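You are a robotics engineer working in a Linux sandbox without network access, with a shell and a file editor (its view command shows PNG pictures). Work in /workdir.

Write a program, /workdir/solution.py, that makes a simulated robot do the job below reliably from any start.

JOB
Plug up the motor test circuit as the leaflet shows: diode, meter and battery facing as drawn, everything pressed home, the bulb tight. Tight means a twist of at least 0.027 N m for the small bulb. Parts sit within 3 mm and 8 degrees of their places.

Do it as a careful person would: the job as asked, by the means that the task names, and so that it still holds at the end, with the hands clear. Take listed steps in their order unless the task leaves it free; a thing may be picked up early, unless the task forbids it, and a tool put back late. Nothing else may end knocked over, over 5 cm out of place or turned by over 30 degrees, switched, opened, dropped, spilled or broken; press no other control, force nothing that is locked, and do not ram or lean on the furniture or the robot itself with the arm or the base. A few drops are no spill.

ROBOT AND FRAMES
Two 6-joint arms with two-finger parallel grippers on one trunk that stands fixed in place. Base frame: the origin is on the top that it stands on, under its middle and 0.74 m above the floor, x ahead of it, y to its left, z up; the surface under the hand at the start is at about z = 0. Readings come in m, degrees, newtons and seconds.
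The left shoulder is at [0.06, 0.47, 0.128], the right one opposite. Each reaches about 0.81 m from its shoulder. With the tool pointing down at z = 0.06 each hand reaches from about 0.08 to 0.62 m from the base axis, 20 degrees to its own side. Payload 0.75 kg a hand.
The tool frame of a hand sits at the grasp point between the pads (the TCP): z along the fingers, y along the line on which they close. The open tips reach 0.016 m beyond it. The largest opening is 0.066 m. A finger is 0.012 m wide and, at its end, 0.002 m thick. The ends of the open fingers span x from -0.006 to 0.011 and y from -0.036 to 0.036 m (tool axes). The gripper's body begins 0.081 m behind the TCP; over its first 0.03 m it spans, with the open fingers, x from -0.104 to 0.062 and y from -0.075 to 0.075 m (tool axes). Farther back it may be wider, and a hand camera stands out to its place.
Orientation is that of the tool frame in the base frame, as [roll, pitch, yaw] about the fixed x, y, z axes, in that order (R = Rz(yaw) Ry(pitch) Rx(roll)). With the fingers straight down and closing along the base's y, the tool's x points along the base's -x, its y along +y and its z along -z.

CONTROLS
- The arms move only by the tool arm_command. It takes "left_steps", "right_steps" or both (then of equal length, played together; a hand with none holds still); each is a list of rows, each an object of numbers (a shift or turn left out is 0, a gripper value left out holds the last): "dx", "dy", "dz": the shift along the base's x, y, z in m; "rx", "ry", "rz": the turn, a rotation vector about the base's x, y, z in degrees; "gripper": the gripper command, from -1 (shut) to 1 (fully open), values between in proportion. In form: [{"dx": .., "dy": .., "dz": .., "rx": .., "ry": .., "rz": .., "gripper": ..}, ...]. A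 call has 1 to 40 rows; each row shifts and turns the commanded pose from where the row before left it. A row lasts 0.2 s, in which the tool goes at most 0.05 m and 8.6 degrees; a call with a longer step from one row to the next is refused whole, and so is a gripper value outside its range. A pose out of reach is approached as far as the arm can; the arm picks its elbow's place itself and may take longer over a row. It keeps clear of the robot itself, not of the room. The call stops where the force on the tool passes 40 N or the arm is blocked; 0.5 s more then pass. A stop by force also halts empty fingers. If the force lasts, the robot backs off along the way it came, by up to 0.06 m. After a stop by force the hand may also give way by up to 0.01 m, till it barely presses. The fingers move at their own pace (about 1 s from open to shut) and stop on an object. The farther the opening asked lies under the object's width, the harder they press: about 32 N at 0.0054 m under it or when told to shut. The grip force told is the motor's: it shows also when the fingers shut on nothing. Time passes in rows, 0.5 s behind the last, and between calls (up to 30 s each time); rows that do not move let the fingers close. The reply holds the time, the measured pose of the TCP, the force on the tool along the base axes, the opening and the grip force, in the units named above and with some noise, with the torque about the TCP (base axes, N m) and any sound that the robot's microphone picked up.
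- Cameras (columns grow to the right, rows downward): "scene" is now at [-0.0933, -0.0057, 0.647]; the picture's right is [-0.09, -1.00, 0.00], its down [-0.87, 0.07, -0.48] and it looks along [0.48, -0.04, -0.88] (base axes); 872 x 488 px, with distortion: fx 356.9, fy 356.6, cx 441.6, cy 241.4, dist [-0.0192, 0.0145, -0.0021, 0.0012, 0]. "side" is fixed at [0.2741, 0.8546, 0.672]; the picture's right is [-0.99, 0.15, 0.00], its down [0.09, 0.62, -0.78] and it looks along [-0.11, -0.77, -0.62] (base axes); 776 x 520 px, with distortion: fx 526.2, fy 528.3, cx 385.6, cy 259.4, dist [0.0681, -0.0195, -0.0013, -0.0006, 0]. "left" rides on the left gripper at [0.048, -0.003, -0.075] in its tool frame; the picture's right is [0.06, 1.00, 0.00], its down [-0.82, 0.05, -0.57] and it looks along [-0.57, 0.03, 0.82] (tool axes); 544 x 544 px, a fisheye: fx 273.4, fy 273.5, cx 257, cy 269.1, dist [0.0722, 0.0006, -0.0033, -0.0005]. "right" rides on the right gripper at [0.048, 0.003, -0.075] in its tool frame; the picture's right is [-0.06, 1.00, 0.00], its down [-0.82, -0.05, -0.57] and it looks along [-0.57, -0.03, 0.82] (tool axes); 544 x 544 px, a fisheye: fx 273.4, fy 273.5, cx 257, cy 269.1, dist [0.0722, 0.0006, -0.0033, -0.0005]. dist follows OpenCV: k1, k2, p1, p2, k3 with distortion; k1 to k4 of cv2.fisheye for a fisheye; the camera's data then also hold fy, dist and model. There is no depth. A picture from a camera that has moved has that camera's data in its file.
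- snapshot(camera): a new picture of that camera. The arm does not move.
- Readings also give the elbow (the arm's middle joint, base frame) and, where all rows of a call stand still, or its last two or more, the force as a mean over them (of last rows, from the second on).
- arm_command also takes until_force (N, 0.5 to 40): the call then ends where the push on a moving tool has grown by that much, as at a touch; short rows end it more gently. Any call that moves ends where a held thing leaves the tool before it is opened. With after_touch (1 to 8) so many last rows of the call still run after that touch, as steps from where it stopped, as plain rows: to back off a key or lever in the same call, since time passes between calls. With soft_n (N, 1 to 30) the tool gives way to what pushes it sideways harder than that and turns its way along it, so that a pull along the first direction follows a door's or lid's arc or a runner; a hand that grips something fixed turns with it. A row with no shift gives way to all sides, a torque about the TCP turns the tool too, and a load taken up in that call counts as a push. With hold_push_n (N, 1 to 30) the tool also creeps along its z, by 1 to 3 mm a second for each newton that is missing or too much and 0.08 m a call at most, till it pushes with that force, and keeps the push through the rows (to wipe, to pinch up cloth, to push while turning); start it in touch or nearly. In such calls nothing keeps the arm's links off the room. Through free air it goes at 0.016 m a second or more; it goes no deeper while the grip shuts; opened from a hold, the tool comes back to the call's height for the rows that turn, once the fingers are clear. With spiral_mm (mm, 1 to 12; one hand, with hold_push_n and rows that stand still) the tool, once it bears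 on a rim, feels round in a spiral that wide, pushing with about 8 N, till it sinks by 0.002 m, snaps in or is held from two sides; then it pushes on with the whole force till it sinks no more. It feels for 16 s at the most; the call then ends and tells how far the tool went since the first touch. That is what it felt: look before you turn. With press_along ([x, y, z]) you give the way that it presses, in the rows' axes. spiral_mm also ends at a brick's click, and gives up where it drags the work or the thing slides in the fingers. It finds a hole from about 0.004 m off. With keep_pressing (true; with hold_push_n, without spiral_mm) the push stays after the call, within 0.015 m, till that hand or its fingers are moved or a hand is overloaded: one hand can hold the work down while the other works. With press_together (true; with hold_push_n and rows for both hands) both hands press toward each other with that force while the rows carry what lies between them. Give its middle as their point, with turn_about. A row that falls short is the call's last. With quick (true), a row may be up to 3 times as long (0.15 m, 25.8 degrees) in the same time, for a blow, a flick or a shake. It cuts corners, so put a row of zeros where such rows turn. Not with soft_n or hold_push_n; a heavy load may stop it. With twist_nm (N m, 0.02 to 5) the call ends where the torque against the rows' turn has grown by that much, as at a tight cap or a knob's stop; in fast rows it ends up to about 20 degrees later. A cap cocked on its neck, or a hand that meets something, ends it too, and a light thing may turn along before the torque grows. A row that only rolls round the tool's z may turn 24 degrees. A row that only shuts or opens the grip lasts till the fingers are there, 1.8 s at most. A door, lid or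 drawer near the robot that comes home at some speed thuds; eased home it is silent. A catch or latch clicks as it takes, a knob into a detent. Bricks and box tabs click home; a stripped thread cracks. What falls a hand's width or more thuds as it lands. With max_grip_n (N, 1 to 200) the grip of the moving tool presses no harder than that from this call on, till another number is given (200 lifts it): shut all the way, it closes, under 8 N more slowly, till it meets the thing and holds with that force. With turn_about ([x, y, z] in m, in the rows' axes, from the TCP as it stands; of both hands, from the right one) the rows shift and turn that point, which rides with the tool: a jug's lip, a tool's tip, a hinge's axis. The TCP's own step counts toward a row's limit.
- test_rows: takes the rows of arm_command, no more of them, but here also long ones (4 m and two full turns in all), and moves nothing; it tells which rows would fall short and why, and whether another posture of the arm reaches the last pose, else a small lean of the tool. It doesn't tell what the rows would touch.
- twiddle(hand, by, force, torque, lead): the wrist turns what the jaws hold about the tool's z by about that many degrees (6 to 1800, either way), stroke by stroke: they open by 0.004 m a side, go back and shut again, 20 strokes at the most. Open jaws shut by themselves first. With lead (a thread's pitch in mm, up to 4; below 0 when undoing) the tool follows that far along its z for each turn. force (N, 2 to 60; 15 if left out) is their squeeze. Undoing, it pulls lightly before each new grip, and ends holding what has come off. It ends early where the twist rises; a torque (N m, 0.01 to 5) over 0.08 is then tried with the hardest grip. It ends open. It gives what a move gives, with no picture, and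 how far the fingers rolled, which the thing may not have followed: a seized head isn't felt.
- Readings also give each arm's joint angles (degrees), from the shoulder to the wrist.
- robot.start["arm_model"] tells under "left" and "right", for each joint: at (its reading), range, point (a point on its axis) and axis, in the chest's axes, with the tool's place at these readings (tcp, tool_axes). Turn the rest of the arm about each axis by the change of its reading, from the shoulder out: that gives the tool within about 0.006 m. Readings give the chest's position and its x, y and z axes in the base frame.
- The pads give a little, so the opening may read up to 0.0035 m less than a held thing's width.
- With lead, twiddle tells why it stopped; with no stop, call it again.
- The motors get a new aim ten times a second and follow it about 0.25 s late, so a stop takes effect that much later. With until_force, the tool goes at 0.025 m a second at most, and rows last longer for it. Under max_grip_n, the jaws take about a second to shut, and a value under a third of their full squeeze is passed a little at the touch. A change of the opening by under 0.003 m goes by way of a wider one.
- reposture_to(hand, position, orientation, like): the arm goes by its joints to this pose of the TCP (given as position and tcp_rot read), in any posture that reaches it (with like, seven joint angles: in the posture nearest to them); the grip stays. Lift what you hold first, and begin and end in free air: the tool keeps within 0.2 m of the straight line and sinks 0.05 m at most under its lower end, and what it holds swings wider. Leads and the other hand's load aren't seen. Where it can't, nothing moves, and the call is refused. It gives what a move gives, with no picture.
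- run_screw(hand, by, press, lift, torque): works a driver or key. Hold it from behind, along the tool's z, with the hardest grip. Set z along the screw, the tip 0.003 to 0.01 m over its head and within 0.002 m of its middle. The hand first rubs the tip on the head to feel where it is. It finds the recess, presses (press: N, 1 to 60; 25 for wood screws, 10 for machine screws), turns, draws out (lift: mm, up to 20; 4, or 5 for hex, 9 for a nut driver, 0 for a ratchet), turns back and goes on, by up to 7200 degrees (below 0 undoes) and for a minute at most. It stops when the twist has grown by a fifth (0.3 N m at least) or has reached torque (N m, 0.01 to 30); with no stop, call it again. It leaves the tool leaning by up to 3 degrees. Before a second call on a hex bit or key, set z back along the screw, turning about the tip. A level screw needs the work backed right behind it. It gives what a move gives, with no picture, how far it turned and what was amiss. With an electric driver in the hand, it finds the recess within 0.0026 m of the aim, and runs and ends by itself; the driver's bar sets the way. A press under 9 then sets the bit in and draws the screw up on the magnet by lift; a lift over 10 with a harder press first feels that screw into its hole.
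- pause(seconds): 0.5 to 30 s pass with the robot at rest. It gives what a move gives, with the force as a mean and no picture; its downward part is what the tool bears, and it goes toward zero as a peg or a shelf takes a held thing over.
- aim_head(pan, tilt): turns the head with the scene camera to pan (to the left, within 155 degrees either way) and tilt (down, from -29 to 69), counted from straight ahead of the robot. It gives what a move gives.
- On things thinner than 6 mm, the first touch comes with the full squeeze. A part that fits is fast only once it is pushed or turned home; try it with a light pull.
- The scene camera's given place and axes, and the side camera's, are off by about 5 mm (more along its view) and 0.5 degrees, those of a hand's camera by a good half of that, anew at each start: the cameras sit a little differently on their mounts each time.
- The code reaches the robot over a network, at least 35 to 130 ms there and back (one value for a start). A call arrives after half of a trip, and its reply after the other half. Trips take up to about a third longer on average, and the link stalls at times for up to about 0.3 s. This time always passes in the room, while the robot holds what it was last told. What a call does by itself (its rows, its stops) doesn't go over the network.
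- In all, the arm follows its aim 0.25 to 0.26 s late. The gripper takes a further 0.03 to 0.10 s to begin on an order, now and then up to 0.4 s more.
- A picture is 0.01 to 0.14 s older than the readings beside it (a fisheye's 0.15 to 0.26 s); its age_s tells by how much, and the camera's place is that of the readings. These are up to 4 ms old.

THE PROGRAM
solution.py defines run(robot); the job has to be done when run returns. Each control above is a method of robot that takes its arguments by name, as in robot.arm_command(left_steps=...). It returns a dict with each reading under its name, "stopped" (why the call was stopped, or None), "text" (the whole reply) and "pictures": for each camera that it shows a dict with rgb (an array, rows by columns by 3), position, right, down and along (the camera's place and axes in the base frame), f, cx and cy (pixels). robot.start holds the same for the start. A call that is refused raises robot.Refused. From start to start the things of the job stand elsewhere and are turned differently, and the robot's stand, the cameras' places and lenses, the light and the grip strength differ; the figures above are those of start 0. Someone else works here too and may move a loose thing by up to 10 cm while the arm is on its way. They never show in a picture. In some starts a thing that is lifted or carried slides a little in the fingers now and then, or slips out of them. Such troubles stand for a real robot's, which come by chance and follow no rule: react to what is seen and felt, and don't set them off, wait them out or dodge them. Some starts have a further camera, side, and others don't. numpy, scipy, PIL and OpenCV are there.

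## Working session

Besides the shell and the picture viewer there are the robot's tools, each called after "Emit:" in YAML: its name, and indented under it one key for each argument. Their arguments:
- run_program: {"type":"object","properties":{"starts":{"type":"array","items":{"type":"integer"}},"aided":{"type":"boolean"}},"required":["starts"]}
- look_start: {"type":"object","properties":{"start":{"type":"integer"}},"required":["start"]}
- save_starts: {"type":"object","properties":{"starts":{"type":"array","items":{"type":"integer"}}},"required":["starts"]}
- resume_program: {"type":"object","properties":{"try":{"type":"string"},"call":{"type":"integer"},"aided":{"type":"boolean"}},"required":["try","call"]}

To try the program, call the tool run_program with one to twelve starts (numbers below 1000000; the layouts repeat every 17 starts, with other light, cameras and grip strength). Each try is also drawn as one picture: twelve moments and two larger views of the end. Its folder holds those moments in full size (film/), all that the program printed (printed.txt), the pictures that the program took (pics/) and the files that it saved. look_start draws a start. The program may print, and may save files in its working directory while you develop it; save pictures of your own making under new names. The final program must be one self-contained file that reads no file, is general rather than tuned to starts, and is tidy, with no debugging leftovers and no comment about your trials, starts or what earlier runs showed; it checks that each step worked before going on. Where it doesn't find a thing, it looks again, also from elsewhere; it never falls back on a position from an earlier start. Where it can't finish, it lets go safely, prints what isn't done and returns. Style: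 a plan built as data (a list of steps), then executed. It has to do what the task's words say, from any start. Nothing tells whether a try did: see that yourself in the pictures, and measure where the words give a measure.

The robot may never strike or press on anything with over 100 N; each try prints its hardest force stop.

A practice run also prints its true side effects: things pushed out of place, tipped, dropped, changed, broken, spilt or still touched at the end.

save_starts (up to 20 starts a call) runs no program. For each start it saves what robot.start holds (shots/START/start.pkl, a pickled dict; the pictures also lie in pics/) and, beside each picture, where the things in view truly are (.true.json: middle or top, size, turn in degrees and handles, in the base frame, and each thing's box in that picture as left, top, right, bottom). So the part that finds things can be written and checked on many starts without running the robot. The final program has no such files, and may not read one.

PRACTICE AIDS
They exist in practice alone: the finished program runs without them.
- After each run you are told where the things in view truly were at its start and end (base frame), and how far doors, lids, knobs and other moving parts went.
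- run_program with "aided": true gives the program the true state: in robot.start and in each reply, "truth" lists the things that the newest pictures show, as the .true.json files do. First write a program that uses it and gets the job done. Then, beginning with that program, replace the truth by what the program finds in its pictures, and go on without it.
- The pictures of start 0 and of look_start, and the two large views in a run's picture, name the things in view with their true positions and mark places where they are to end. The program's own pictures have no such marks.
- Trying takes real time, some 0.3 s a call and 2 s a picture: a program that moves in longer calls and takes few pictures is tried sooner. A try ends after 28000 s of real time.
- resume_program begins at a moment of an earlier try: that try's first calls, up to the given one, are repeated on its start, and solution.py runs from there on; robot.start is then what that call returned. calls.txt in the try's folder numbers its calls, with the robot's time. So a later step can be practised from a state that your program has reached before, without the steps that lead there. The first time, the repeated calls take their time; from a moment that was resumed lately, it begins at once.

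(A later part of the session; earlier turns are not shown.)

```bash
ps aux | grep y2 | head; cd /workdir/dev; cat src/80_job.py
```

```text
agent    12858  0.0  0.0   4320  2676 ?        S    02:25   0:00 grep y2
# ---------------------------------------------------------------- handling

HALF_TURN = about(Z, np.pi)


def differ(a, b, most_shift, most_turn):
    return distance(a, b) > most_shift or angle(a, b) > most_turn


class Worker:
    """Picks up parts, passes them from hand to hand and sets them in their places."""

    def __init__(self, rig, scout):
        self.rig, self.scout, self.space = rig, scout, scout.space
        self.astray, self.setbacks = None, 0

    @property
    def holder(self):
        return next((arm for arm in self.rig.arms if arm.load), None)

    def carry_out(self, step):
        """Tries a step until it has worked; the planning shies from each pose that it went wrong at."""
        for arm in self.rig.arms:
            arm.mishaps.clear()
        for self.setbacks in range(ATTEMPTS):
            try:
                step.action(self, step)
                return self.press_popped(step)
            except Setback as setback:
                print(f"{step.kind.name}: {setback}")
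                arm, tool = self.space.errand
                arm.mishaps.append(tool)
                self.take_stock()
        raise Setback(f"the {step.kind.name} could not be dealt with")

    def take_stock(self):
        """Notes a part that has slipped out of the fingers."""
        arm = self.holder
        if arm and arm.opening < 0.5 * arm.grasp.width:
            self.astray, arm.load = (arm.load.kind, arm.tool[:3, 3]), None

    @contextmanager
    def reaching(self, arm):
        """Takes the hand back to where it is now if anything goes wrong, with open fingers unless it has a load."""
        tool, opening = arm.tool, arm.opening
        try:
            yield
        except Setback:
            self.take_stock()
            if not arm.load:
                self.rig.spread(arm, max(opening, arm.opening + 6 * MM))
            self.rig.glide(arm, tool)
            raise

    def sight_board(self, arm, slack):
        """A view by this hand, put right by the landmarks in it; and the pose that turns bench poses into the arm's own."""
        view = self.rig.look(arm, slack)
        if view.eye[2] < 0.25:
            view, _, _ = registered(view, (3 * MM, 1.5 * MM), 2 * WOBBLE)
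        return view, arm.tool @ arm.eye @ inverse(view.camera)

    # ------------------------------------------------------------ taking

    def fetch(self, step, ends):
        """Picks up a part for the step; gives the rest of its route."""
        near = step.seats[0, :3, 3]
        if self.astray:
            (kind, near), self.astray = self.astray, None
            self.scout.find(kind, len(self.space.lying(kind)) + 1, near)
        self.scout.find(step.kind, 1, None)
        parts = sorted(self.space.lying(step.kind), key=lambda part: np.linalg.norm(part.core - near))
        if not parts:
            raise Setback("it is not to be found")
        for part in parts:
            _, route = cheapest_route(part.kind, self.rig.arms, self.starts(part), ends, self.space.skyline())
            if route and (route[0].cost < 4 or self.setbacks % 3 != 1):
                self.pick(part, route[0])
                return route[1:]
        self.make_room(parts[0])
        raise Setback("there was no good way to its place from where it lay")

    def starts(self, part):
        return bench_holds(self.rig.arms, grasps_of(part.kind), [part.place], self.space.obstacles([part]))

    def make_room(self, wanted):
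        """Carries the part to an easier spot or draws it out of its corner; if that is no use, moves a neighbour."""
        neighbours = [part for part in self.space.loose if np.linalg.norm(part.core - wanted.core) < 0.07]
        neighbours.sort(key=lambda part: np.linalg.norm(part.core - wanted.core))
        touches = bench_holds(self.rig.arms, touches_of(wanted), [wanted.place], self.space.obstacles([wanted]))
        for part in neighbours[:1] if touches and self.setbacks < 3 else neighbours:
            starts = self.starts(part)
            if starts and starts[0].cost < 4:
                self.pick(part, starts[0])
                self.measure_load(starts[0].arm, self.rig.look(starts[0].arm, 0.15 * MM))
                return self.lay_down(starts[0].arm, part.place @ inverse(starts[0].arm.load.place))
        self.space.loose.remove(wanted)
        self.astray = wanted.kind, wanted.core
        if touches:
            self.draw_out(wanted, touches[0].arm, touches[0].tool)

    def draw_out(self, part, arm, tool):
        """Slides a part toward free room with the fingertips resting on it."""
        move = self.space.way_out(arm, part, tool)
        self.space.travel(arm, shift(45 * MM * Z) @ tool)
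        self.rig.spread(arm, 0)
        with self.reaching(arm):
            self.rig.approach(arm, shift(5 * MM * Z) @ tool, -Z, within=2 * MM)
            self.rig.wipe(arm, move)
        self.astray = part.kind, part.core + move
        self.rig.glide(arm, shift(55 * MM * Z) @ arm.tool)

    def pick(self, part, hold):
        arm, rig = hold.arm, self.rig
        rig.spread(arm, hold.opening)
        self.space.travel(arm, hold.tool @ shift(-45 * MM * Z))
        self.space.loose.remove(part)
        self.astray = part.kind, part.core
        view = rig.look(arm, 0.2 * MM)
        view.blockers.append(self.space.obstacles().beside(part.core))
        firm = firmness(np.eye(4), (3, 3, 0.7), (1, 1, 3))
        fit = refit(part.kind, [view], part.place, firm)
        if not believable(fit, -70) or differ(fit.place, part.place, 4 * MM, 8 * DEG):
            self.scout.letdowns.append(part.core)
            raise Setback("it is not where it was")
        for earlier in part.views:
            earlier.slack = 1.2 * MM
        part.place = hold.place = refit(part.kind, [*part.views, view], part.place, firm).place
        with self.reaching(arm):
            rig.approach(arm, hold.tool, hold.tool[:3, 2])
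            self.shut_on(arm, hold.grasp, part)
        self.astray = None
        rig.glide(arm, shift(45 * MM * Z) @ arm.tool, 10 * MM)

    def shut_on(self, arm, grasp, part):
        """Shuts the fingers on a part whose pose is known, and takes it as the load if it is between them."""
        self.rig.shut(arm, part.kind.squeeze)
        if not grasp.width - part.kind.give < arm.opening < grasp.width + 2.5 * MM:
            raise Setback("the fingers missed it")
        place = inverse(arm.tool) @ part.place
        across = place[:3, :3] @ grasp.tool[:3, 1]
        contact = apply(place, grasp.contact)
        place = shift(contact * [1, 0, 1]) @ pose(turn(np.cross(across, Y))) @ shift(-contact) @ place
        arm.load = Part(part.kind, place, sureness=part.sureness, anchor=place)
        arm.grasp = replace(grasp, width=arm.opening + MM)

    def measure_load(self, arm, view):
        """Measures how the part lies in the hand and which way it faces; tells whether it is made out there."""
        load, tool = arm.load, view.camera @ inverse(arm.eye)
        firm = firmness(tool, (1.5, 1, 1.5), (1.5, 0.7, 1.5))
        fit = refit(load.kind, [view], tool @ load.anchor, firm)
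        slid = search_slid(load.kind, view, tool, tool @ load.anchor)
        if slid.merit > fit.merit + 65:
            fit, load.anchor = slid, inverse(tool) @ slid.place
        if load.kind.symmetry == 1:
            other = refit(load.kind, [view], fit.place @ HALF_TURN, firm)
            load.sureness += fit.score - other.score
            if load.sureness < 0:
                fit, load.anchor, load.sureness = other, inverse(tool) @ other.place, -load.sureness
        made_out = believable(fit, -45) and abs(arm.opening - arm.grasp.width) < 4.5 * MM
        if made_out:
            load.place = inverse(tool) @ fit.place
        return made_out

    def lay_down(self, arm, attitude=DOWN):
        """Lays what the hand holds on a free spot, with the tool leaning as in the given pose."""
        self.take_stock()
        if arm.load:
            tool, floor = self.space.free_spot(arm, attitude)
            self.space.travel(arm, tool)
            drop = apply(arm.tool @ arm.load.place, arm.load.kind.body.corners)[:, 2].min() - floor
            self.rig.glide(arm, shift((12 * MM - min(drop, 80 * MM)) * Z) @ arm.tool)
            self.rig.bear_down(arm, 2)
            self.astray = arm.load.kind, arm.tool[:3, 3]
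            self.let_go(arm, arm.opening + 12 * MM)

    def let_go(self, arm, opening, back=55 * MM):
        arm.load = None
        self.rig.spread(arm, opening)
        self.rig.glide(arm, arm.tool @ shift(-back * Z))

    # ------------------------------------------------------------ carrying

    def set_in(self, step):
        """Sees to it that a part sits in the step's place and, if it is one that snaps in, that it is home."""
        if self.holder and self.setbacks % 4 == 0:
            self.lay_down(self.holder)
        if not self.seated_for(step):
            self.bring(step)
        if step.kind in SHOULDERS and not self.seated_for(step).home:
            self.press_home(step)

    def bring(self, step):
        """Fetches a part, takes it along its route and sets it in place; plans anew whenever it has slid."""
        ends = step.holds(self.rig.arms, grasps_of(step.kind), self.space)
        route = None if self.holder else self.fetch(step, ends)
        for _ in range(12):
            arm = self.holder
            view, bias = self.sight_board(arm, 0.15 * MM)
            if not self.measure_load(arm, view):
                self.lay_down(arm)
                raise Setback("it is not in the hand as it was")
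            if not route or differ(inverse(arm.load.place), arm.grasp.tool, 3 * MM, 6 * DEG):
                route = self.route_onward(arm, step, ends)
            lift = step.stroke + 22 * MM if len(route) == 1 else 0
            tool = shift(lift * Z) @ route[0].place @ inverse(arm.load.place)
            if differ(arm.tool, tool, 20 * MM, 8 * DEG):
                self.space.travel(arm, tool)
            elif len(route) > 1:
                self.pass_over(arm, route.pop(0), view)
            else:
                return self.insert(step, route[0], bias)
        raise Setback("it does not stay put in the fingers")

    def route_onward(self, arm, step, ends):
        """The cheapest route for the part as it now lies in the hand; lays it down if there is none."""
        tool = inverse(arm.load.place)
        arm.grasp = Grasp(tool, arm.grasp.width, apply(tool @ inverse(arm.grasp.tool), arm.grasp.contact))
        start = Hold(arm, arm.grasp, arm.tool @ arm.load.place)
        direct = step.holds([arm], [arm.grasp], self.space) if arm.load.kind is step.kind else []
        for hold in direct:
            hold.cost += 0.1 * np.abs(arm.joints_for(hold.tool) - arm.q).max()
        route = arm.load.kind is step.kind and cheapest_route(step.kind, self.rig.arms, [start], direct + ends, self.space.skyline())[1]
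        if not route:
            self.lay_down(arm)
            raise Setback("no way to its place from this grasp")
        return route[1:]

    def pass_over(self, giver, hold, own):
        """Hands the part over, with the view of it that the giver has just taken."""
        taker, rig, load = hold.arm, self.rig, giver.load
        standoff = max(55 * MM, 30 * MM - apply(inverse(hold.grasp.tool), load.kind.body.corners)[:, 2].min())
        rig.spread(taker, hold.opening)
        self.space.travel(taker, giver.tool @ load.place @ hold.grasp.tool @ shift(-standoff * Z))
        own.slack = 2 * MM
        with self.reaching(taker):
            for stages, within in (((25 * MM,), 4 * MM), ((10 * MM, 3 * MM, 0), MM)):
                place = self.sight_offer(giver, own, rig.look(taker, 0.2 * MM))
                goal = place @ hold.grasp.tool
                rig.approach(taker, goal, goal[:3, 2], stages, within)
            self.shut_on(taker, hold.grasp, Part(load.kind, place, sureness=load.sureness))
        self.let_go(giver, giver.grasp.width + 2 * PASS_GAPE, 70 * MM)

    def sight_offer(self, giver, own, view):
        """The pose of the giver's load by its own view and the taker's, which may show that it faces the other way."""
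        load, tool = giver.load, own.camera @ inverse(giver.eye)
        halves = [np.eye(4), HALF_TURN][:1 + (load.kind.symmetry == 1)]
        fits = [search_offered(load.kind, own, view, tool, tool @ load.place @ half) for half in halves]
        fit, half = max(zip(fits, halves), key=lambda pair: pair[0].score)
        if not believable(refit(load.kind, [view], fit.place, firmness(tool, [0.3] * 3, [0.3] * 3)), -70):
            raise Setback("the other hand's camera does not see it")
        load.sureness += fits[0].score - fits[-1].score
        place = fit.place @ half
        if angle(place, tool @ load.place) > 8 * DEG:
            load.anchor = pose(tool[:3, :3].T @ place[:3, :3], load.core) @ shift(-load.kind.core)
            raise Setback("it has turned in the fingers")
        return place

    # ------------------------------------------------------------ setting in place

    def insert(self, step, hold, bias):
        """Feels the held part into its place, lets it go and checks it."""
        arm, rig, snaps = hold.arm, self.rig, self.rig.snaps
        load, seat = arm.load, bias @ hold.place
        with self.reaching(arm):
            rig.approach(arm, shift((step.stroke + 2 * MM) * Z) @ seat @ inverse(load.place), -Z)
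            rig.feel_in(arm, step.push, 0.55 * step.stroke, step.seek * min(1 + self.setbacks / 6, 1.5))
            if rig.snaps <= snaps:
                self.measure_load(arm, rig.look(arm, 0.15 * MM))
                off = inverse(seat) @ arm.tool @ load.place
                sunk = -4 * MM < off[2, 3] < max(step.stroke / 2, 3.5 * MM)
                if not sunk or np.hypot(*off[:2, 3]) > 8 * MM or off[2, 2] < np.cos(18 * DEG):
                    raise Setback("it did not go in")
        part = Part(step.kind, hold.place, sureness=load.sureness)
        self.astray = part.kind, part.core
        self.let_go(arm, hold.opening)
        part.home = rig.snaps > snaps
        self.check_seat(part, self.sight_board(arm, 0.3 * MM)[0])

    def check_seat(self, part, view):
        """Notes the part as seated if this view, or else two more, show it in its place and facing the right way."""
        if part in self.space.seated:
            self.space.seated.remove(part)
        self.astray = part.kind, part.core
        kind, firm = part.kind, firmness(part.place, (1, 1, 3), (3, 3, 3))
        starts = part.place @ about(Z, np.arange(0, 120, 15 if kind is PROPELLER else 120) * DEG)
        for views in (lambda: [view], lambda: self.scout.close_views(part.core)):
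            views = views()
            fit = max((refit(kind, views, start, firm) for start in starts), key=lambda fit: fit.merit)
            lead = fit.score - refit(kind, views, fit.place @ HALF_TURN, firm).score if kind.symmetry == 1 else 0
            in_place = believable(fit, -60) and distance(fit.place, part.place) < 7 * MM and fit.place[2, 2] > np.cos(14 * DEG)
            if (in_place or part.home) and lead + min(part.sureness, 20) >= 0:
                self.space.seated.append(part)
                self.astray = None
                return
        raise Setback("it does not sit in its place")

    def seated_for(self, step):
        return next((part for part in self.space.seated
                     if part.kind is step.kind and distance(part.place, step.seats[0]) < 8 * MM), None)

    def press(self, part, push):
        """Presses a seated part down with the fingertips; gives the arm that did it."""
        rig = self.rig
        holds = bench_holds(rig.arms, presses_of(part.kind), [part.place], self.space.obstacles([part]))
        if not holds:
            raise Setback("it cannot be pressed")
        arm, tool, snaps = holds[0].arm, holds[0].tool, rig.snaps
        self.space.travel(arm, shift(45 * MM * Z) @ tool)
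        rig.spread(arm, holds[0].grasp.width)
        _, bias = self.sight_board(arm, 0.3 * MM)
        with self.reaching(arm):
            rig.approach(arm, shift(7 * MM * Z) @ bias @ tool, -Z, within=2 * MM)
            rig.bear_down(arm, push)
        part.home |= rig.snaps > snaps
        rig.glide(arm, shift(55 * MM * Z) @ arm.tool)
        return arm

    def press_home(self, step):
        """Presses the step's part; harder and harder while it has not snapped home."""
        part = self.seated_for(step)
        if not part:
            raise Setback("it is not in its place")
        for push in (22, 27, 30):
            arm = self.press(part, push)
            if part.home:
                return
        self.check_seat(part, self.sight_board(arm, 0.3 * MM)[0])
        print(f"{part.kind.name}: it sits in its place, but was not heard to snap home")

    def press_popped(self, step):
        """Presses the parts that were home, the nearest first, for as long as one of them has popped out."""
        home = sorted((part for part in self.space.seated if part.home), key=lambda part: distance(part.place, step.seats[0]))
        for part in home:
            if self.rig.snaps < len(home):
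                with suppress(Setback):
                    self.press(part, 22)
        self.rig.snaps = len(home)

    # ------------------------------------------------------------ screwing

    def stroke(self, step, part, sense):
        """Grips a seated bulb from above and turns it as far as the wrist goes; tells how far, and if it held out."""
        rig, width = self.rig, np.ptp(part.kind.body.corners[:, 0])
        tool = shift(step.seats[0, :3, 3] + (TIP[2] + 2 * MM) * Z) @ DOWN
        arm = min(rig.arms, key=lambda arm: arm.strain(tool))
        tool = arm.tool_at(np.r_[arm.joints_for(tool)[:5], -sense * arm.side * FULL_ROLL])
        self.space.travel(arm, shift(40 * MM * Z) @ tool)
        rig.spread(arm, width + 13 * MM)
        view, bias = self.sight_board(arm, 0.3 * MM)
        self.check_seat(part, view)
        with self.reaching(arm):
            rig.approach(arm, bias @ tool, -Z, (22 * MM, 10 * MM, 3 * MM, 0), 3.5 * MM)
            rig.shut(arm, part.kind.squeeze)
            turned, stopped = rig.wind(arm, sense, step.twist if sense > 0 else 3 * step.twist)
        held = abs(arm.opening - width) < 3.5 * MM
        self.let_go(arm, width + 13 * MM, 40 * MM)
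        return turned, stopped and held

    def screw_tight(self, step):
        """Turns the bulb until the twist has stopped one stroke, and at once the next; undoes an early jam."""
        if not self.seated_for(step):
            self.set_in(next(earlier for earlier in PLAN if earlier.kind is step.kind))
        part, total, stopped_before = self.seated_for(step), 0, False
        for _ in range(8):
            turned, stopped = self.stroke(step, part, 1)
            total += turned
            if stopped and stopped_before and turned < 60 * DEG:
                if total < 400 * DEG and not self.setbacks:
                    self.stroke(step, part, -1)
                    raise Setback("it jammed before it was in")
                return
            stopped_before = stopped
        raise Setback("it does not get tight")
```

```bash
cd /workdir/dev; cat src/75_scout.py src/70_grasp.py
```

```text
# ---------------------------------------------------------------- looking about

# For the left hand: the tool's place in mm, and its turns about x, y and z in degrees.
BOARD_VIEWS = [(20, 80, 160, 0, 0, 0), (-20, 70, 130, 0, 0, -80), (0, 50, 130, 0, 0, -150),
               (-30, 40, 150, -50, 0, -90), (-20, 110, 140, 10, -25, -30), (30, 110, 140, 0, 25, 0)]
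TABLE_VIEWS = [(80, 250, 170, 0, 0, 0), (80, 400, 170, 0, 0, 0), (-80, 360, 170, 0, 0, 0),
               (-100, 180, 170, 0, 0, 0), (-150, 110, 170, 0, 15, -60)]
HEAD_AIMS = [(0, 62), (20, 55), (-20, 55), (0, 45)]


def believable(fit, doubt=0):
    return fit.score > 30 + min(doubt, 0) and fit.merit > 225 + doubt


def tally_near(spots, point):
    return min(sum(np.linalg.norm(point - spot) < 15 * MM for spot in spots), 3)


def squared_up(kind, place):
    """The same pose, but for a round part with its x axis level, and for the propeller with its blades' top side up."""
    if kind is PROPELLER and place[2, 2] < 0:
        return place @ shift(7.5 * MM * Z) @ about(X, np.pi)
    return place if kind.symmetry else place @ about(Z, np.arctan2(-place[2, 0], place[2, 1]))


class Scout:
    """Calibrates the arms on the board, finds the loose parts and measures how they lie.

    Duds are the spots at which it made out no part; letdowns those at which a part was gone when the hand came.
    """

    def __init__(self, rig):
        self.rig, self.survey = rig, None
        self.duds, self.letdowns = [], []
        for arm in rig.arms:
            rig.follow(arm, [arm.joints_for(parking(arm))])
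        benches = (find_board(self.head_view(*aim)) for aim in HEAD_AIMS)
        bench = next((bench for bench in benches if bench is not None), None)
        if bench is None:
            raise Setback("the board is not to be seen")
        self.stand = inverse(bench)
        self.space = Space(rig, self.stand)
        calibrations = [Calibration(arm, self.stand) for arm in rig.arms]
        self.survey = Survey([view for c in calibrations for view in self.calibrate(c)] + [self.overview()])

    def head_view(self, pan, tilt):
        """A view from the head, with the camera's pose in the robot's base frame."""
        self.rig.call("aim_head", pan=pan, tilt=tilt)
        picture = self.rig.robot.snapshot(camera="scene")["pictures"]["scene"]
        return View(picture, given_camera(picture), [200] * 3, slack=8 * MM)

    def overview(self):
        view = self.head_view(*HEAD_AIMS[0])
        view.camera, view.blockers = self.stand @ view.camera, [arm.solid(arm.q) for arm in self.rig.arms]
        view.white = np.float32(np.median(board_white(view), 0))
        return view

    def tour(self, arm, stops, offset=0 * Z):
        """Gives a view from each of the stops that the arm can get to."""
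        for x, y, z, roll, pitch, yaw in stops:
            tool = shift(np.array([x, -arm.side * y, z]) * MM + offset) @ about(X, -arm.side * roll * DEG) \
                @ about(Y, pitch * DEG) @ about(Z, -arm.side * yaw * DEG) @ DOWN
            if np.isfinite(arm.strain(tool)):
                with suppress(Setback):
                    self.space.travel(arm, tool)
                    yield self.rig.look(arm, slack=2 * MM)

    def calibrate(self, calibration):
        """Calibrates an arm on the board's sockets; gives the views that it took of the board and the table."""
        arm, views = calibration.arm, []
        for view in self.tour(arm, BOARD_VIEWS):
            view, points, pixels = registered(roughly_registered(view), (8 * MM, 4 * MM, 1.5 * MM), 30 * WOBBLE)
            if len(points) >= 6:
                calibration.add(arm.q, view, points, pixels)
                views.append(view)
        if len(views) < 3:
            raise Setback(f"the {arm.hand} camera does not make out the board")
        arm.white = np.median(np.vstack([board_white(view) for view in views]), 0)
        for view in views:
            view.white = np.float32(arm.white)
        calibration.add(None, placed(views[0], arm.eye), *spot_fingertips(arm, views))
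        for view in self.tour(arm, TABLE_VIEWS):
            view, points, pixels = registered(view, (5 * MM, 1.5 * MM), 6 * WOBBLE)
            if len(points) >= 4:
                calibration.add(arm.q, view, points, pixels)
            views.append(view)
        self.space.park(arm)
        return views

    def look_round(self, offset):
        """Surveys the whole table anew, from stops that are shifted by the offset."""
        views = []
        for arm in self.rig.arms:
            self.rig.spread(arm, WIDEST)
            views += self.tour(arm, BOARD_VIEWS[:1] + TABLE_VIEWS, offset)
            self.space.park(arm)
        self.survey = Survey(views + [self.overview()])

    def close_views(self, point):
        """Two close views of a point, by the arm that is best placed for it."""
        (cost, tools), arm = min(((self.space.viewpoints(arm, point), arm) for arm in self.rig.arms), key=lambda o: o[0][0])
        if not np.isfinite(cost):
            raise Setback("no camera can be brought near")
        self.rig.spread(arm, WIDEST)
        views = []
        for tool in tools:
            self.space.travel(arm, tool)
            views.append(self.rig.look(arm))
        return views

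    def inspect(self, kind, point, views, lenience=0):
        """Notes the part of this kind, or of its colour, that the views show near the point; on the board it shows less."""
        for view in views:
            view.blockers.append(self.space.ground().beside(point))
        fits = [(Search(k, views, point, self.space.ground()).best(), k) for k in KINDS if k.colour == kind.colour]
        fit, kind = max(fits, key=lambda found: found[0].score)
        part = Part(kind, squared_up(kind, fit.place), views)
        lenience += 50 * (FIXTURE.gaps(part.core * [1, 1, 0] + (BOARD_TOP - MM) * Z) < 0)
        if believable(fit, 15 * tally_near(self.letdowns, part.core) - lenience) and self.space.taken().gaps(part.core) > 0:
            self.space.loose.append(part)
        else:
            self.duds.append(point)

    def follow_leads(self, kind, count, survey, most, lenience=0):
        """Inspects the likeliest spots of a survey until so many loose parts of the kind are known."""
        leads = survey.leads(kind, self.space.taken()) if len(self.space.lying(kind)) < count else []
        leads.sort(key=lambda lead: 25 * tally_near(self.duds + self.letdowns, lead[0]) - lead[1])
        for point, _ in leads[:count + most]:
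            if len(self.space.lying(kind)) < count and self.space.taken().gaps(point) > 4 * MM:
                try:
                    self.inspect(kind, point, self.close_views(point), lenience)
                except Setback:
                    self.duds.append(point)

    def find(self, kind, count, last_seen):
        """Sees to it that so many loose parts of the kind are known: looks where one was last seen, then all round."""
        if len(self.space.lying(kind)) < count and last_seen is not None:
            point = last_seen * [1, 1, 0] + (max(floors_near(self.space.ground(), last_seen)) + 12 * MM) * Z
            with suppress(Setback):
                views = self.close_views(point)
                self.inspect(kind, point, views)
                self.follow_leads(kind, count, Survey(views), 0)
        for offset, lenience in (([0, 0, 0], 10), ([-0.04, 0.03, -0.02], 25), ([0.02, -0.05, 0.02], 40)):
            if len(self.space.lying(kind)) < count:
                self.look_round(np.array(offset))
                self.follow_leads(kind, count, self.survey, 3, lenience)


# ---------------------------------------------------------------- grasps and routes

PAD = lattice(np.arange(-8, 18.1, 1.0), [0], np.arange(-10, 15.6, 1.5)) * MM
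PAD_DEPTH = -np.max((PAD + 0.2 * MM * Y) @ FINGERS[1].normals[:6].T - FINGERS[1].levels[:6], 1, initial=-1,
                    where=np.abs(FINGERS[1].normals[:6, 1]) < 0.5)
PAD, PAD_DEPTH = PAD[PAD_DEPTH > 0], PAD_DEPTH[PAD_DEPTH > 0]
PASS_COST = 2.0
PASS_GAPE = 5 * MM
LEAST_SPLAY = 55 * DEG


@dataclass(eq=False)
class Grasp:
    """The tool's pose in the part's frame, the width held, the middle of the contact and a cost."""
    tool: np.ndarray
    width: float
    contact: np.ndarray
    cost: float = 0.0


@dataclass(eq=False)
class Hold:
    """An arm's grasp on a part in a given pose, and how far each finger opens from the part there."""
    arm: Arm
    grasp: Grasp
    place: np.ndarray
    gape: float = PASS_GAPE
    cost: float = 0.0

    @property
    def tool(self):
        return self.place @ self.grasp.tool

    @property
    def worth(self):
        return self.cost + self.grasp.cost

    @property
    def opening(self):
        return min(self.grasp.width + 2 * self.gape, WIDEST)


def piece_grasps(kind, piece, closing):
    """The grasps that close on one piece of a part along one direction."""
    solid = Body(piece)
    width = np.ptp(solid.corners @ closing)
    sideways = np.sum(np.abs(solid.normals @ closing) > 0.99) and np.ptp(solid.corners[:, 0]) > 20 * MM
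    offsets = lattice([-5, 0, 5] if sideways else [-4, 0, 4], [0], [-7.5, -5, -2.5, 0, 3]) * MM - (TIP - 6 * MM * Z)
    facing = pose(axes_from(-Z if abs(closing[2]) < 0.5 else Y, closing), solid.middle)
    tools = products(facing, about(Y, np.arange(24) * 15 * DEG), about(Z, [0, np.pi]), shift(offsets))
    touching = np.maximum(*[solid.gaps(apply(tools, PAD + side * (width / 2 - 0.2 * MM) * Y)) for side in (-1, 1)]) < 0
    others = [Body(other).cloud[::3] for other in kind.body.pieces if other is not piece and np.ptp(other.rings[..., 2]) > MM]
    gaps = np.ones(len(tools))
    for opening in (width, width + 2 * PASS_GAPE) if others else ():
        gaps = np.minimum(gaps, finger_solid(opening).gaps(apply(inverse(tools), np.vstack(others))).min(1))
    grasps = []
    for tool, touches, gap in zip(tools, touching, gaps):
        if touches.any() and PAD_DEPTH[touches].max() > 3 * MM and gap > 1.4 * MM:
            middle = PAD[touches].mean(0)
            spread = np.linalg.norm(PAD[touches] - middle, axis=1).mean()
            cost = 2 * max(1 - PAD_DEPTH[touches].max() / (7 * MM), 0) + max(1 - spread / (5.5 * MM), 0) \
                + np.linalg.norm(apply(tool, middle) - kind.core) / (30 * MM) + 0.5 * max(1 - gap / (4 * MM), 0)
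            grasps.append(Grasp(tool, width, apply(tool, middle), cost + 0.5 * abs(closing[2])))
    return grasps


def propeller_grasps():
    """Grasps from above, with one finger on the tip of a blade and the other in the notch between the other two."""
    tip, notch = 34.4 * MM, 15 * MM
    grasps = []
    for bearing, depth, lean in itertools.product((0, 120, 240), (-1.5, 1.4), (0, -15, 15, -30, 30)):
        middle = about(Z, bearing * DEG) @ shift([(tip - notch) / 2, 0, depth * MM])
        tools = products(middle, about(Z, [np.pi / 2, -np.pi / 2]), DOWN, about(Y, lean * DEG), shift(-TIP))
        grasps += [Grasp(tool, tip + notch, middle[:3, 3] + (3.75 - depth) * MM * Z, (depth > 0) + abs(lean) / 30) for tool in tools]
    return grasps


def presses_of(kind):
    """The poses of the tool, given as grasps, in which both fingertips bear on the part's shoulders."""
    span, height = np.multiply(SHOULDERS[kind], MM)
    tools = products(shift(height * Z), about(Z, [np.pi / 2, -np.pi / 2]), DOWN, about(Y, np.arange(-2, 3) * 12 * DEG), shift(-TIP))
    return [Grasp(tool, span, height * Z) for tool in tools]


def touches_of(part):
    """The poses of the tool, given as grasps, in which the shut fingertips rest on a part as it lies."""
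    top = part.core + (1 - part.solid.hits(part.core + Z, part.core[None]).min()) * Z
    leans = [*about(Y, np.arange(-2, 3) * 15 * DEG), *about(X, np.array([-42, -30, 30, 42]) * DEG)]
    tools = products(shift(top), about(Z, np.arange(12) * 30 * DEG), DOWN, leans, shift(-TIP))
    return [Grasp(inverse(part.place) @ tool, 0, part.kind.core) for tool in tools]


@cache
def grasps_of(kind):
    if kind is PROPELLER:
        return propeller_grasps()
    closings = [X, Y, Z] if kind.symmetry else list(about(Z, np.arange(6) * 30 * DEG)[:, :3, 0])
    stout = [piece for piece in kind.body.pieces if np.ptp(piece.rings, axis=(0, 1)).min() > 8 * MM]
    return [grasp for piece in stout for closing in closings for grasp in piece_grasps(kind, piece, closing)]


def tightness(gaps, least, ample):
    """A cost that is nil for ample gaps, grows as they narrow and is infinite under the least."""
    return np.where(gaps < least, np.inf, 2.5 * np.clip((ample - gaps) / (ample - least), 0, 1) ** 2)


def bench_holds(arms, grasps, places, obstacles, most_lean=50 * DEG):
    """The holds, cheapest first, with which a part can be taken from or left at one of the places."""
    obstacles = obstacles.near(places[0][:3, 3], 0.25)
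    close = obstacles.near(places[0][:3, 3], 0.1)
    gapes = np.array([0, 2.5, 4, 6.5]) * MM
    holds, known = [], {}

    def room(tool, width):
        """How tight it is for the hand in this pose, and how far its fingers can gape."""
        cost = tightness(obstacles.gaps(apply(tool, PALM.cloud[::3])).min(), 5 * MM, 20 * MM)
        if np.isinf(cost) or close.gaps(apply(tool, FINGERS[1].corners + width / 2 * Y)).min() < 0:
            return np.inf, 0
        gaps = np.minimum.accumulate([close.gaps(apply(tool, finger_cloud(width + 2 * gape))).min() for gape in gapes])
        costs = tightness(gaps[1:], 1.2 * MM, 5 * MM) + [1.0, 0.3, 0]
        return cost + costs.min(), gapes[1 + costs.argmin()]

    for place in places:
        tools = place @ np.array([grasp.tool for grasp in grasps])
        upright = np.flatnonzero(-tools[:, 2, 2] > np.cos(most_lean))
        tools = tools[upright]
        strains = [np.max([arm.strain(t) for t in (tools, shift(0.04 * Z) @ tools, tools @ shift(-0.045 * Z))], 0) for arm in arms]
        for i in np.flatnonzero(np.isfinite(strains).any(0)):
            grasp, tool = grasps[upright[i]], tools[i]
            key = tuple(np.round(np.r_[tool[:3].ravel(), grasp.width], 4))
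            cost, gape = known[key] = known.get(key) or room(tool, grasp.width)
            cost += 1.2 * (np.arccos(min(-tool[2, 2], 1)) / (45 * DEG)) ** 2
            holds += [Hold(arm, grasp, place, gape, cost + strain[i]) for arm, strain in zip(arms, strains)]
    return sorted((hold for hold in holds if np.isfinite(hold.cost)), key=lambda hold: hold.worth)


def passing_costs(grasp, others):
    """How tight it is for a hand with this grasp and a hand with each of the others on the same part."""
    relative = inverse(grasp.tool) @ np.array([other.tool for other in others])
    widths = np.array([other.width for other in others])
    gaps = np.where(relative[:, 2, 2] < np.cos(LEAST_SPLAY), 1.0, -1.0)
    for width in set(widths):
        for extra, points in ((0, 9), (2 * PASS_GAPE, 2), (0, 2)):
            these = (widths == width) & (gaps > 2 * MM)
            for own, other, matrices in ((grasp.width, width, relative[these]), (width, grasp.width, inverse(relative[these]))):
                cloud = np.vstack([finger_cloud(other + extra)[::points], PALM.cloud[::3 * points]])
                found = hand_solid(own + extra).gaps(apply(matrices, cloud))
                found[:, -len(PALM.cloud[::3 * points]):] -= 4 * MM
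                gaps[these] = np.minimum(gaps[these], found.min(1, initial=1))
    return tightness(gaps, 2 * MM, 7 * MM)


MEETINGS = products(shift(lattice([-0.06, -0.01], [0], [0.19, 0.25])), about(Z, np.arange(-2, 3) * 18 * DEG),
                    about(X, np.arange(-2, 3) * 18 * DEG), about(Y, np.arange(24) * 15 * DEG))


def meeting(giver, held, taker, taken, skyline):
    """The cost and the part's pose of the best place for passing it from one grasp to the other."""
    left, right = (held, taken) if giver.hand == "left" else (taken, held)
    across = right.tool[:3, 2] - left.tool[:3, 2]
    frame = pose(axes_from(across, left.tool[:3, 2] + 0.01 * left.tool[:3, 0]), held.contact) @ about(X, np.pi / 2)
    places = MEETINGS @ inverse(frame)
    costs = np.zeros(len(places))
    for arm, grasp in ((giver, held), (taker, taken)):
        tools = places @ grasp.tool
        costs += np.maximum(arm.strain(tools), arm.strain(tools @ shift(-0.07 * Z)))
        costs += 0.25 * (1 + tools[:, 2, 2]) + 0.04 * np.abs(arm.joints_for(tools)[:, 3:]).sum(1)
    for i in np.argsort(costs)[:40]:
        tools = [places[i] @ grasp.tool @ shift(-back * Z) for grasp in (held, taken) for back in (0, 0.07)]
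        if np.isfinite(costs[i]) and skyline.gaps(apply(np.array(tools), hand_cloud(WIDEST)[::4])).min() > 15 * MM:
            return costs[i], places[i]
    return np.inf, None


def varied(holds, count):
    """The cheapest of the holds, with those that are much like a cheaper one set back."""
    ups = np.array([hold.grasp.tool[2, :3] for hold in holds[:1500]])
    widths = np.array([hold.grasp.width for hold in holds[:1500]])
    alike_ones = np.tril((ups @ ups.T > np.cos(10 * DEG)) & (np.abs(widths[:, None] - widths) < MM), -1).sum(1)
    return [holds[i] for i in np.argsort([hold.worth for hold in holds[:1500]] + 0.5 * np.sqrt(alike_ones))[:count]]


def single_passes(firsts, lasts):
    """Chains with one pass, each given as its cost, its start, the grasps taken over and its end."""
    lasts = list({hold.grasp: hold for hold in lasts[::-1]}.values())[::-1]
    for a in varied(firsts, 24):
        facing = [b for b in lasts if a.grasp.tool[:3, 2] @ b.grasp.tool[:3, 2] < np.cos(LEAST_SPLAY)][:150]
        if facing:
            costs = passing_costs(a.grasp, [b.grasp for b in facing]) + [b.worth for b in facing]
            yield from ((a.worth + PASS_COST + costs[i], a, [facing[i].grasp], facing[i]) for i in np.argsort(costs)[:2])


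def double_passes(kind, firsts, lasts):
    """Chains in which the other hand holds the part while the first takes a new grasp."""
    middles = sorted(grasps_of(kind), key=lambda grasp: grasp.cost)[:700]
    firsts, lasts = varied(firsts, 6), varied(lasts, 6)
    tight = {hold: passing_costs(hold.grasp, middles) for hold in firsts + lasts}
    for a, b in itertools.product(firsts, lasts):
        costs = tight[a] + tight[b] + [grasp.cost for grasp in middles]
        yield a.worth + b.worth + 2 * PASS_COST + costs.min(), a, [middles[costs.argmin()], b.grasp], b


def cheapest_route(kind, arms, starts, ends, skyline):
    """Holds that take a part from one of the starts to one of the ends, passing it twice at the most.

    The first is the start and the last the end; those between are where the other hand takes over.
    """
    finishes = {(hold.arm, hold.grasp): hold for hold in ends[::-1]}
    routes = [(a.worth + finishes[a.arm, a.grasp].cost, [a, finishes[a.arm, a.grasp]])
              for a in starts if (a.arm, a.grasp) in finishes] + [(np.inf, None)]
    for passes in (1, 2):
        chains, best = [], min(cost for cost, _ in routes)
        for arm in arms:
            firsts = [a for a in starts if a.arm is arm]
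            lasts = [b for b in ends if (b.arm is arm) == (passes == 2)]
            if firsts and lasts and firsts[0].worth + lasts[0].worth + passes * (PASS_COST + 0.5) < best:
                chains += single_passes(firsts, lasts) if passes == 1 else double_passes(kind, firsts, lasts)
        for cost, start, grasps, end in sorted((c for c in chains if c[0] < best), key=lambda chain: chain[0])[:14]:
            route = [start]
            for grasp in grasps:
                giver = route[-1].arm
                taker = arms[giver is arms[0]]
                more, place = meeting(giver, route[-1].grasp, taker, grasp, skyline)
                route.append(Hold(taker, grasp, place))
                cost += more
            if np.isfinite(cost):
                routes.append((cost, route + [end]))
    return min(routes, key=lambda route: route[0])
```

```bash
cd /workdir/dev; cat src/10_head.py src/30_parts.py src/35_hand.py src/90_plan.py
```

```text
"""Plugs up the motor test circuit in the order of its leaflet.

The arms are first calibrated against the sockets of the board.  Each part is then found by
its colour, measured by fitting its model to pictures of the hand cameras, picked up, passed
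from hand to hand until it is held the right way up, set in its place and pressed home.
Poses are 4 x 4 matrices in the bench frame: the table top under the middle of the board,
x ahead, y to the left, z up.  Lengths are in metres, those of the models in millimetres.
"""
import copy
import itertools
from contextlib import contextmanager, suppress
from dataclasses import dataclass, field, replace
from functools import cache, cached_property

import cv2
import numpy as np
from scipy.ndimage import gaussian_filter
from scipy.optimize import least_squares
from scipy.spatial import ConvexHull
from scipy.spatial.transform import Rotation

MM = 0.001
DEG = np.pi / 180
HANDS = ("left", "right")
OTHER = {"left": "right", "right": "left"}
X, Y, Z = np.eye(3)
inverse = np.linalg.inv


class Setback(Exception):
    """Something did not go as meant; the step can be begun again."""


# ---------------------------------------------------------------- poses

def turn(vector):
    return cv2.Rodrigues(np.asarray(vector, float))[0]


def turn_vector(rotation):
    return Rotation.from_matrix(rotation[:3, :3]).as_rotvec()


def pose(rotation=np.eye(3), place=(0, 0, 0)):
    matrix = np.eye(4)
    matrix[:3, :3], matrix[:3, 3] = rotation, place
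    return matrix


def shift(places):
    matrices = np.zeros(np.shape(places)[:-1] + (4, 4)) + np.eye(4)
    matrices[..., :3, 3] = places
    return matrices


def apply(matrices, points):
    origins = matrices[..., None, :3, 3] if matrices.ndim > 2 else matrices[:3, 3]
    return points @ np.swapaxes(matrices[..., :3, :3], -1, -2) + origins


def about(axis, angles):
    """The poses turned by each of the angles about the x, y or z axis."""
    matrices = np.zeros(np.shape(angles) + (4, 4)) + np.eye(4)
    i, j = (np.argmax(axis) + 1) % 3, (np.argmax(axis) + 2) % 3
    matrices[..., i, i] = matrices[..., j, j] = np.cos(angles)
    matrices[..., j, i], matrices[..., i, j] = np.sin(angles), -np.sin(angles)
    return matrices


def products(*choices):
    """All products of one pose out of each of the choices, in their order."""
    poses = np.eye(4)[None]
    for choice in choices:
        poses = (poses[:, None] @ np.reshape(choice, (1, -1, 4, 4))).reshape(-1, 4, 4)
    return poses


def unit(vectors):
    return vectors / np.maximum(np.linalg.norm(vectors, axis=-1, keepdims=True), 1e-12)


def axes_from(z, y):
    """The rotation with this z axis, and its y axis as near to the given one as can be."""
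    z = unit(np.asarray(z, float))
    y = unit(y - z * (y @ z))
    return np.array([np.cross(y, z), y, z]).T


def nudge(vector):
    """The pose of a shift (first three numbers) and a turn (last three)."""
    return pose(turn(vector[3:]), vector[:3])


def as_vector(matrix):
    return np.r_[matrix[:3, 3], turn_vector(matrix)]


def angle(a, b):
    return np.arccos(np.clip((np.sum(a[..., :3, :3] * b[..., :3, :3], (-2, -1)) - 1) / 2, -1, 1))


def distance(a, b):
    return np.linalg.norm(a[..., :3, 3] - b[..., :3, 3], axis=-1)


def between(a, b, share):
    rotation = turn(share * turn_vector(b[:3, :3] @ a[:3, :3].T)) @ a[:3, :3]
    return pose(rotation, a[:3, 3] + share * (b[:3, 3] - a[:3, 3]))


def sphere(count):
    """Directions spread evenly all round."""
    z = 1 - (2 * np.arange(count) + 1) / count
    around = np.arange(count) * np.pi * (3 - np.sqrt(5))
    return np.c_[np.sqrt(1 - z * z) * np.cos(around), np.sqrt(1 - z * z) * np.sin(around), z]


def lattice(*axes):
    return np.stack(np.meshgrid(*axes, indexing="ij"), -1).reshape(-1, len(axes))


# ---------------------------------------------------------------- the parts

@dataclass(eq=False)
class Kind:
    """A sort of part.  Its origin is in the middle of the face on which it sits, z up.

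    The squeeze is the grip that it bears, and the give how far the fingers may shut past its measure.
    """
    name: str
    body: Body
    core: np.ndarray
    symmetry: int = 2
    squeeze: float = 200
    give: float = 4.5 * MM

    @property
    def colour(self):
        return self.body.pieces[0].colour

    @property
    def chief_colours(self):
        return {"meter": ("teal", "white"), "battery": ("orange", "label")}.get(self.name, (self.colour,))

    @property
    def reach(self):
        return np.linalg.norm(self.body.corners - self.core, axis=1).max()

    @property
    def girth(self):
        """The mean size of the first and chief piece."""
        return max(np.ptp(self.body.pieces[0].rings, axis=(0, 1)).mean(), self.body.radius * 0.7)

    @cached_property
    def attitudes(self):
        """Rotations that cover all ways in which the part can lie."""
        spins = np.arange(0, 360 / self.symmetry, 18) if self.symmetry else [0]
        return np.array([axes_from(d, Z) @ turn(spin * DEG * Z) for d in sphere(130) for spin in spins])

    @cached_property
    def tumbles(self):
        """The turns about the core after which the part may look much the same."""
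        turns = [about(axis, k * 90 * DEG) for axis in (X, Y) for k in (1, 2, 3)]
        turns += [about(Z, k * 45 * DEG) for k in range(1, 8 // self.symmetry if self.symmetry else 0)]
        return shift(self.core) @ np.array(turns) @ shift(-self.core)

    @cached_property
    def resting(self):
        """The rotations in which the part can lie on a level surface."""
        ups = [X, Z, -Z]
        if self.symmetry:
            hull = ConvexHull(self.body.corners)
            a, b, c = hull.points[hull.simplices].transpose(1, 0, 2)
            areas = np.linalg.norm(np.cross(b - a, c - a), axis=1) / 2
            ups += [-X, Y, -Y]
            for i in np.argsort(-areas):
                up = -hull.equations[i, :3]
                if areas[i] > 150 * MM ** 2 and abs(up[0]) < 0.1 and np.max(np.array(ups) @ up) < np.cos(4 * DEG):
                    ups.append(up)
        return np.array([turn(yaw * DEG * Z) @ axes_from(up, np.roll(up, 1) + 0.1).T
                         for up in ups for yaw in range(0, 360, 10 if self.symmetry or up[0] else 360)])


def plug(name, length, width, height, colour, *more, symmetry=2, core=None):
    pins = [lathe([(0.7, -13.8), (1.75, -11), (1.75, 0)], "steel", x=x, sides=10) for x in (-9.5, 9.5)]
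    body = Body(box(length, width, 0, height, colour, bevel=0.8), *pins, *more)
    return Kind(name, body, (core or height / 2) * MM * Z, symmetry)


def blade(bearing):
    around = np.arange(14) * 2 * np.pi / 14
    outline = np.c_[18.9 + 15.5 * np.cos(around), 12.1 * np.sin(around) * (1 + 0.1 * np.cos(around))]
    return moved(prism(outline, -0.4, 0.4, "lime"), about(Z, bearing * DEG) @ shift(3.75 * MM * Z) @ about(X, 20 * DEG))


LINK = plug("link", 32, 14, 22, "black", mark(rectangle(26, 1.4), 22))
DIODE = plug("diode", 36, 20, 22, "blue", mark(rectangle(9, 1.8, x=-10.5), 22),
             mark([(-6, -6.5), (5, 0), (-6, 6.5)], 22), mark(rectangle(2.6, 13, x=6.3), 22),
             mark(rectangle(7.4, 1.8, x=11.3), 22), symmetry=1)
RESISTOR = plug("resistor", 36, 20, 22, "purple", mark(rectangle(16, 8), 22),
                mark(rectangle(7, 1.8, x=-11.5), 22), mark(rectangle(7, 1.8, x=11.5), 22))
FUSE = plug("fuse", 36, 20, 22, "green", mark(rectangle(30, 1.8), 22),
            *[mark(rectangle(16, 1.4, y=y), 22) for y in (-3.6, 3.6)],
            *[mark(rectangle(1.4, 5.8, x=x), 22) for x in (-7.3, 7.3)])
METER = plug("meter", 46, 34, 24, "teal", mark(rectangle(40.5, 21, y=3.7), 24), symmetry=1)
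HOLDER = plug("bulb holder", 36, 20, 14, "white", lathe([(7, 14), (7, 26)], "brass"))
CONTROL = plug("speed control", 36, 30, 20, "yellow", lathe([(3, 20), (3, 29), (1.8, 32)], "steel", sides=12))
MOTOR = plug("motor", 38, 34, 14, "red", lathe([(14, 14), (14, 52)], "steel", sides=24),
             lathe([(5, 52), (5, 54)], "steel", sides=12), lathe([(1, 54), (1, 66)], "steel", sides=8))
BATTERY = plug("battery", 56, 30, 12, "orange", box(45, 26, 12, 29, "label", x=-1.5, bevel=1.0),
               mark(rectangle(12.6, 24.6, x=-17.1), 29, "black"), mark(rectangle(2.4, 24.6, x=19.2), 29, "black"),
               lathe([(5.6, 29), (5.6, 29.1)], "cream", x=11.5, y=-4.2),
               *[box(3.4, 7, 17, 24, "steel", x=22.7, y=y) for y in (-6.3, 6.3)], symmetry=1, core=13)
BULB = Kind("bulb", Body(lathe([(7.5, 0), (7.7, 9), (6.6, 14.5), (3.2, 19)], "cream", sides=20),
                         lathe([(3, -9), (4.2, -7.5), (4.2, 0)], "steel", sides=12)), 9 * MM * Z, 0, 18)
KNOB = Kind("knob", Body(lathe([(10.9, 0), (10.9, 13), (9.9, 15)], "black", sides=24),
                         lathe([(7.7, 15), (7.7, 15.1)], "steel", sides=24)), 7.5 * MM * Z, 0)
PROPELLER = Kind("propeller", Body(lathe([(6, 0), (6, 6), (5, 8.5), (3.5, 10.5)], "lime"), *map(blade, (0, 120, 240))),
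                 5 * MM * Z, 3, give=12 * MM)
# From the easiest to tell apart to the hardest.
KINDS = [METER, CONTROL, RESISTOR, BATTERY, MOTOR, PROPELLER, FUSE, DIODE, HOLDER, BULB, LINK, KNOB]
# Where both fingertips can press on a part: how far apart, and how high up.
SHOULDERS = {LINK: (14, 22), DIODE: (16, 22), RESISTOR: (16, 22), FUSE: (16, 22), METER: (22, 24), HOLDER: (24, 14),
             CONTROL: (24, 20), MOTOR: (17, 52), BATTERY: (22, 29), KNOB: (8, 15), PROPELLER: (0, 10.5)}

# ---------------------------------------------------------------- the bench

BOARD_TOP = 36 * MM
SOCKETS = lattice([56, 0, -56], [108, 36, -36, -108], [36]).reshape(3, 4, 3) * MM
BLOCKS = lattice([90, 20, -50], [-320, -230, 230, 320], [28]) * MM
FIXTURE = Body(box(290, 740, -20, 12, x=-13), box(180, 300, 0, 36), box(192, 84, 0, 26), box(60, 314, 0, 26),
               *[box(22, 40, 0, z, x=x, y=y) for x, y, z in BLOCKS / MM],
               lathe([(11, 0), (11, 26)], x=-120, y=230, sides=8), box(3000, 3000, -100, 0))
WALL = -660 * MM
# The leaflet on its stand, a keep-out bank for whatever lies on either side of it, and the wall on the right.
BACKDROP = Body(stack((rectangle(215, 430, x=272), 0), (rectangle(55, 430, x=345), 275)),
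                stack((rectangle(270, 1300, x=365), 0), (rectangle(240, 1300, x=380), 110)),
                box(3000, 400, 0, 2000, y=WALL / MM - 200))
# The camera's pole and the feet of the arms, in the robot's base frame.
STANDS = Body(lathe([(55, 0), (55, 25)], sides=8), lathe([(25, 0), (25, 700)], sides=8),
              *[lathe([(r, 0), (r, top)], x=60, y=y, sides=8) for y in (-470, 470) for r, top in ((110, 8), (72, 165))])


# ---------------------------------------------------------------- the hands

WIDEST = 66 * MM
TIP = np.array([2.75, 0, 16]) * MM
TIP_WIDTH = 11.5 * MM


def finger(side):
    """A finger in the tool's frame, with the hand shut: a wedge that grows from its tip."""
    sections = ((-45, -10, 23, 24), (16, -3, 8.5, 2))
    wedge = stack(*[(rectangle(high - low, thick, (low + high) / 2, side * thick / 2), z)
                    for z, low, high, thick in sections])
    return Body(wedge, box(46, 26, -81, -42, x=11, y=side * 13), spacing=4 * MM)


FINGERS = {side: finger(side) for side in (-1, 1)}
PALM = Body(box(70, 150, -125, -78, x=5), box(106, 56, -135, -78, x=-53), box(34, 36, -110, -65, x=47),
            box(90, 90, -235, -125), spacing=14 * MM)
LIMB = Body(box(70, 70, 40, 335), spacing=35 * MM)


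def finger_solid(opening):
    return joined([body.at(shift(side * opening / 2 * Y)) for side, body in FINGERS.items()])


def hand_solid(opening):
    return joined([finger_solid(opening), PALM])


def finger_cloud(opening):
    return np.vstack([body.cloud + side * opening / 2 * Y for side, body in FINGERS.items()])


def hand_cloud(opening):
    return np.vstack([finger_cloud(opening), PALM.cloud])


# ---------------------------------------------------------------- the plan

ATTEMPTS = 12


@dataclass(eq=False)
class Step:
    """An action on a part over a socket; rows run from far to near and columns from left to right.

    The part ends at the level above the board, facing as given, a stroke below its first touch.
    The push is in newtons, the seek for its hole in millimetres and the twist in newton metres.
    """
    action: object
    kind: Kind
    row: int
    column: int
    facing: float = -90 * DEG
    level: float = 0.0
    stroke: float = 13.8 * MM
    push: float = 22
    seek: float = 3
    twist: float = 0.0

    @property
    def seats(self):
        """All the poses in which the part is in its place."""
        count = 12 if self.level else self.kind.symmetry
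        return shift(SOCKETS[self.row, self.column] + self.level * Z) @ about(Z, self.facing + np.arange(count) * 2 * np.pi / count)

    def holds(self, arms, grasps, space):
        return bench_holds(arms, grasps, self.seats, space.obstacles())


SET_IN, SCREW_TIGHT, PRESS_HOME = Worker.set_in, Worker.screw_tight, Worker.press_home
PLAN = [
    Step(SET_IN, LINK, 0, 3),
    Step(SET_IN, LINK, 1, 0),
    Step(SET_IN, LINK, 1, 3),
    Step(SET_IN, LINK, 2, 2),
    Step(SET_IN, DIODE, 0, 2, facing=90 * DEG),
    Step(SET_IN, RESISTOR, 1, 2),
    Step(SET_IN, METER, 0, 0),
    Step(SET_IN, HOLDER, 1, 1),
    Step(SET_IN, BULB, 1, 1, level=30 * MM, stroke=5.5 * MM, push=5),
    Step(SCREW_TIGHT, BULB, 1, 1, level=26 * MM, twist=0.06),
    Step(PRESS_HOME, HOLDER, 1, 1),
    Step(SET_IN, CONTROL, 2, 3),
    Step(SET_IN, FUSE, 2, 1),
    Step(SET_IN, KNOB, 2, 3, level=21 * MM, stroke=11 * MM, seek=2),
    Step(SET_IN, MOTOR, 0, 1),
    Step(SET_IN, PROPELLER, 0, 1, level=58 * MM, stroke=8 * MM, push=15, seek=2),
    Step(SET_IN, BATTERY, 2, 0),
]


def run(robot):
    rig, worker, to_do = Rig(robot), None, list(PLAN)
    try:
        scout = Scout(rig)
        worker = Worker(rig, scout)
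        for kind in KINDS:
            scout.follow_leads(kind, sum(step.kind is kind and step.action is SET_IN for step in PLAN), scout.survey, 2)
        while to_do:
            worker.carry_out(to_do[0])
            to_do.pop(0)
    except Setback as setback:
        print(f"Giving up: {setback}. Not done: {', '.join(step.kind.name for step in to_do)}.")
    try:
        for arm in rig.arms if worker else ():
            worker.lay_down(arm)
            worker.space.park(arm)
    except Setback as setback:
        print(f"The hands could not be taken clear: {setback}.")
```

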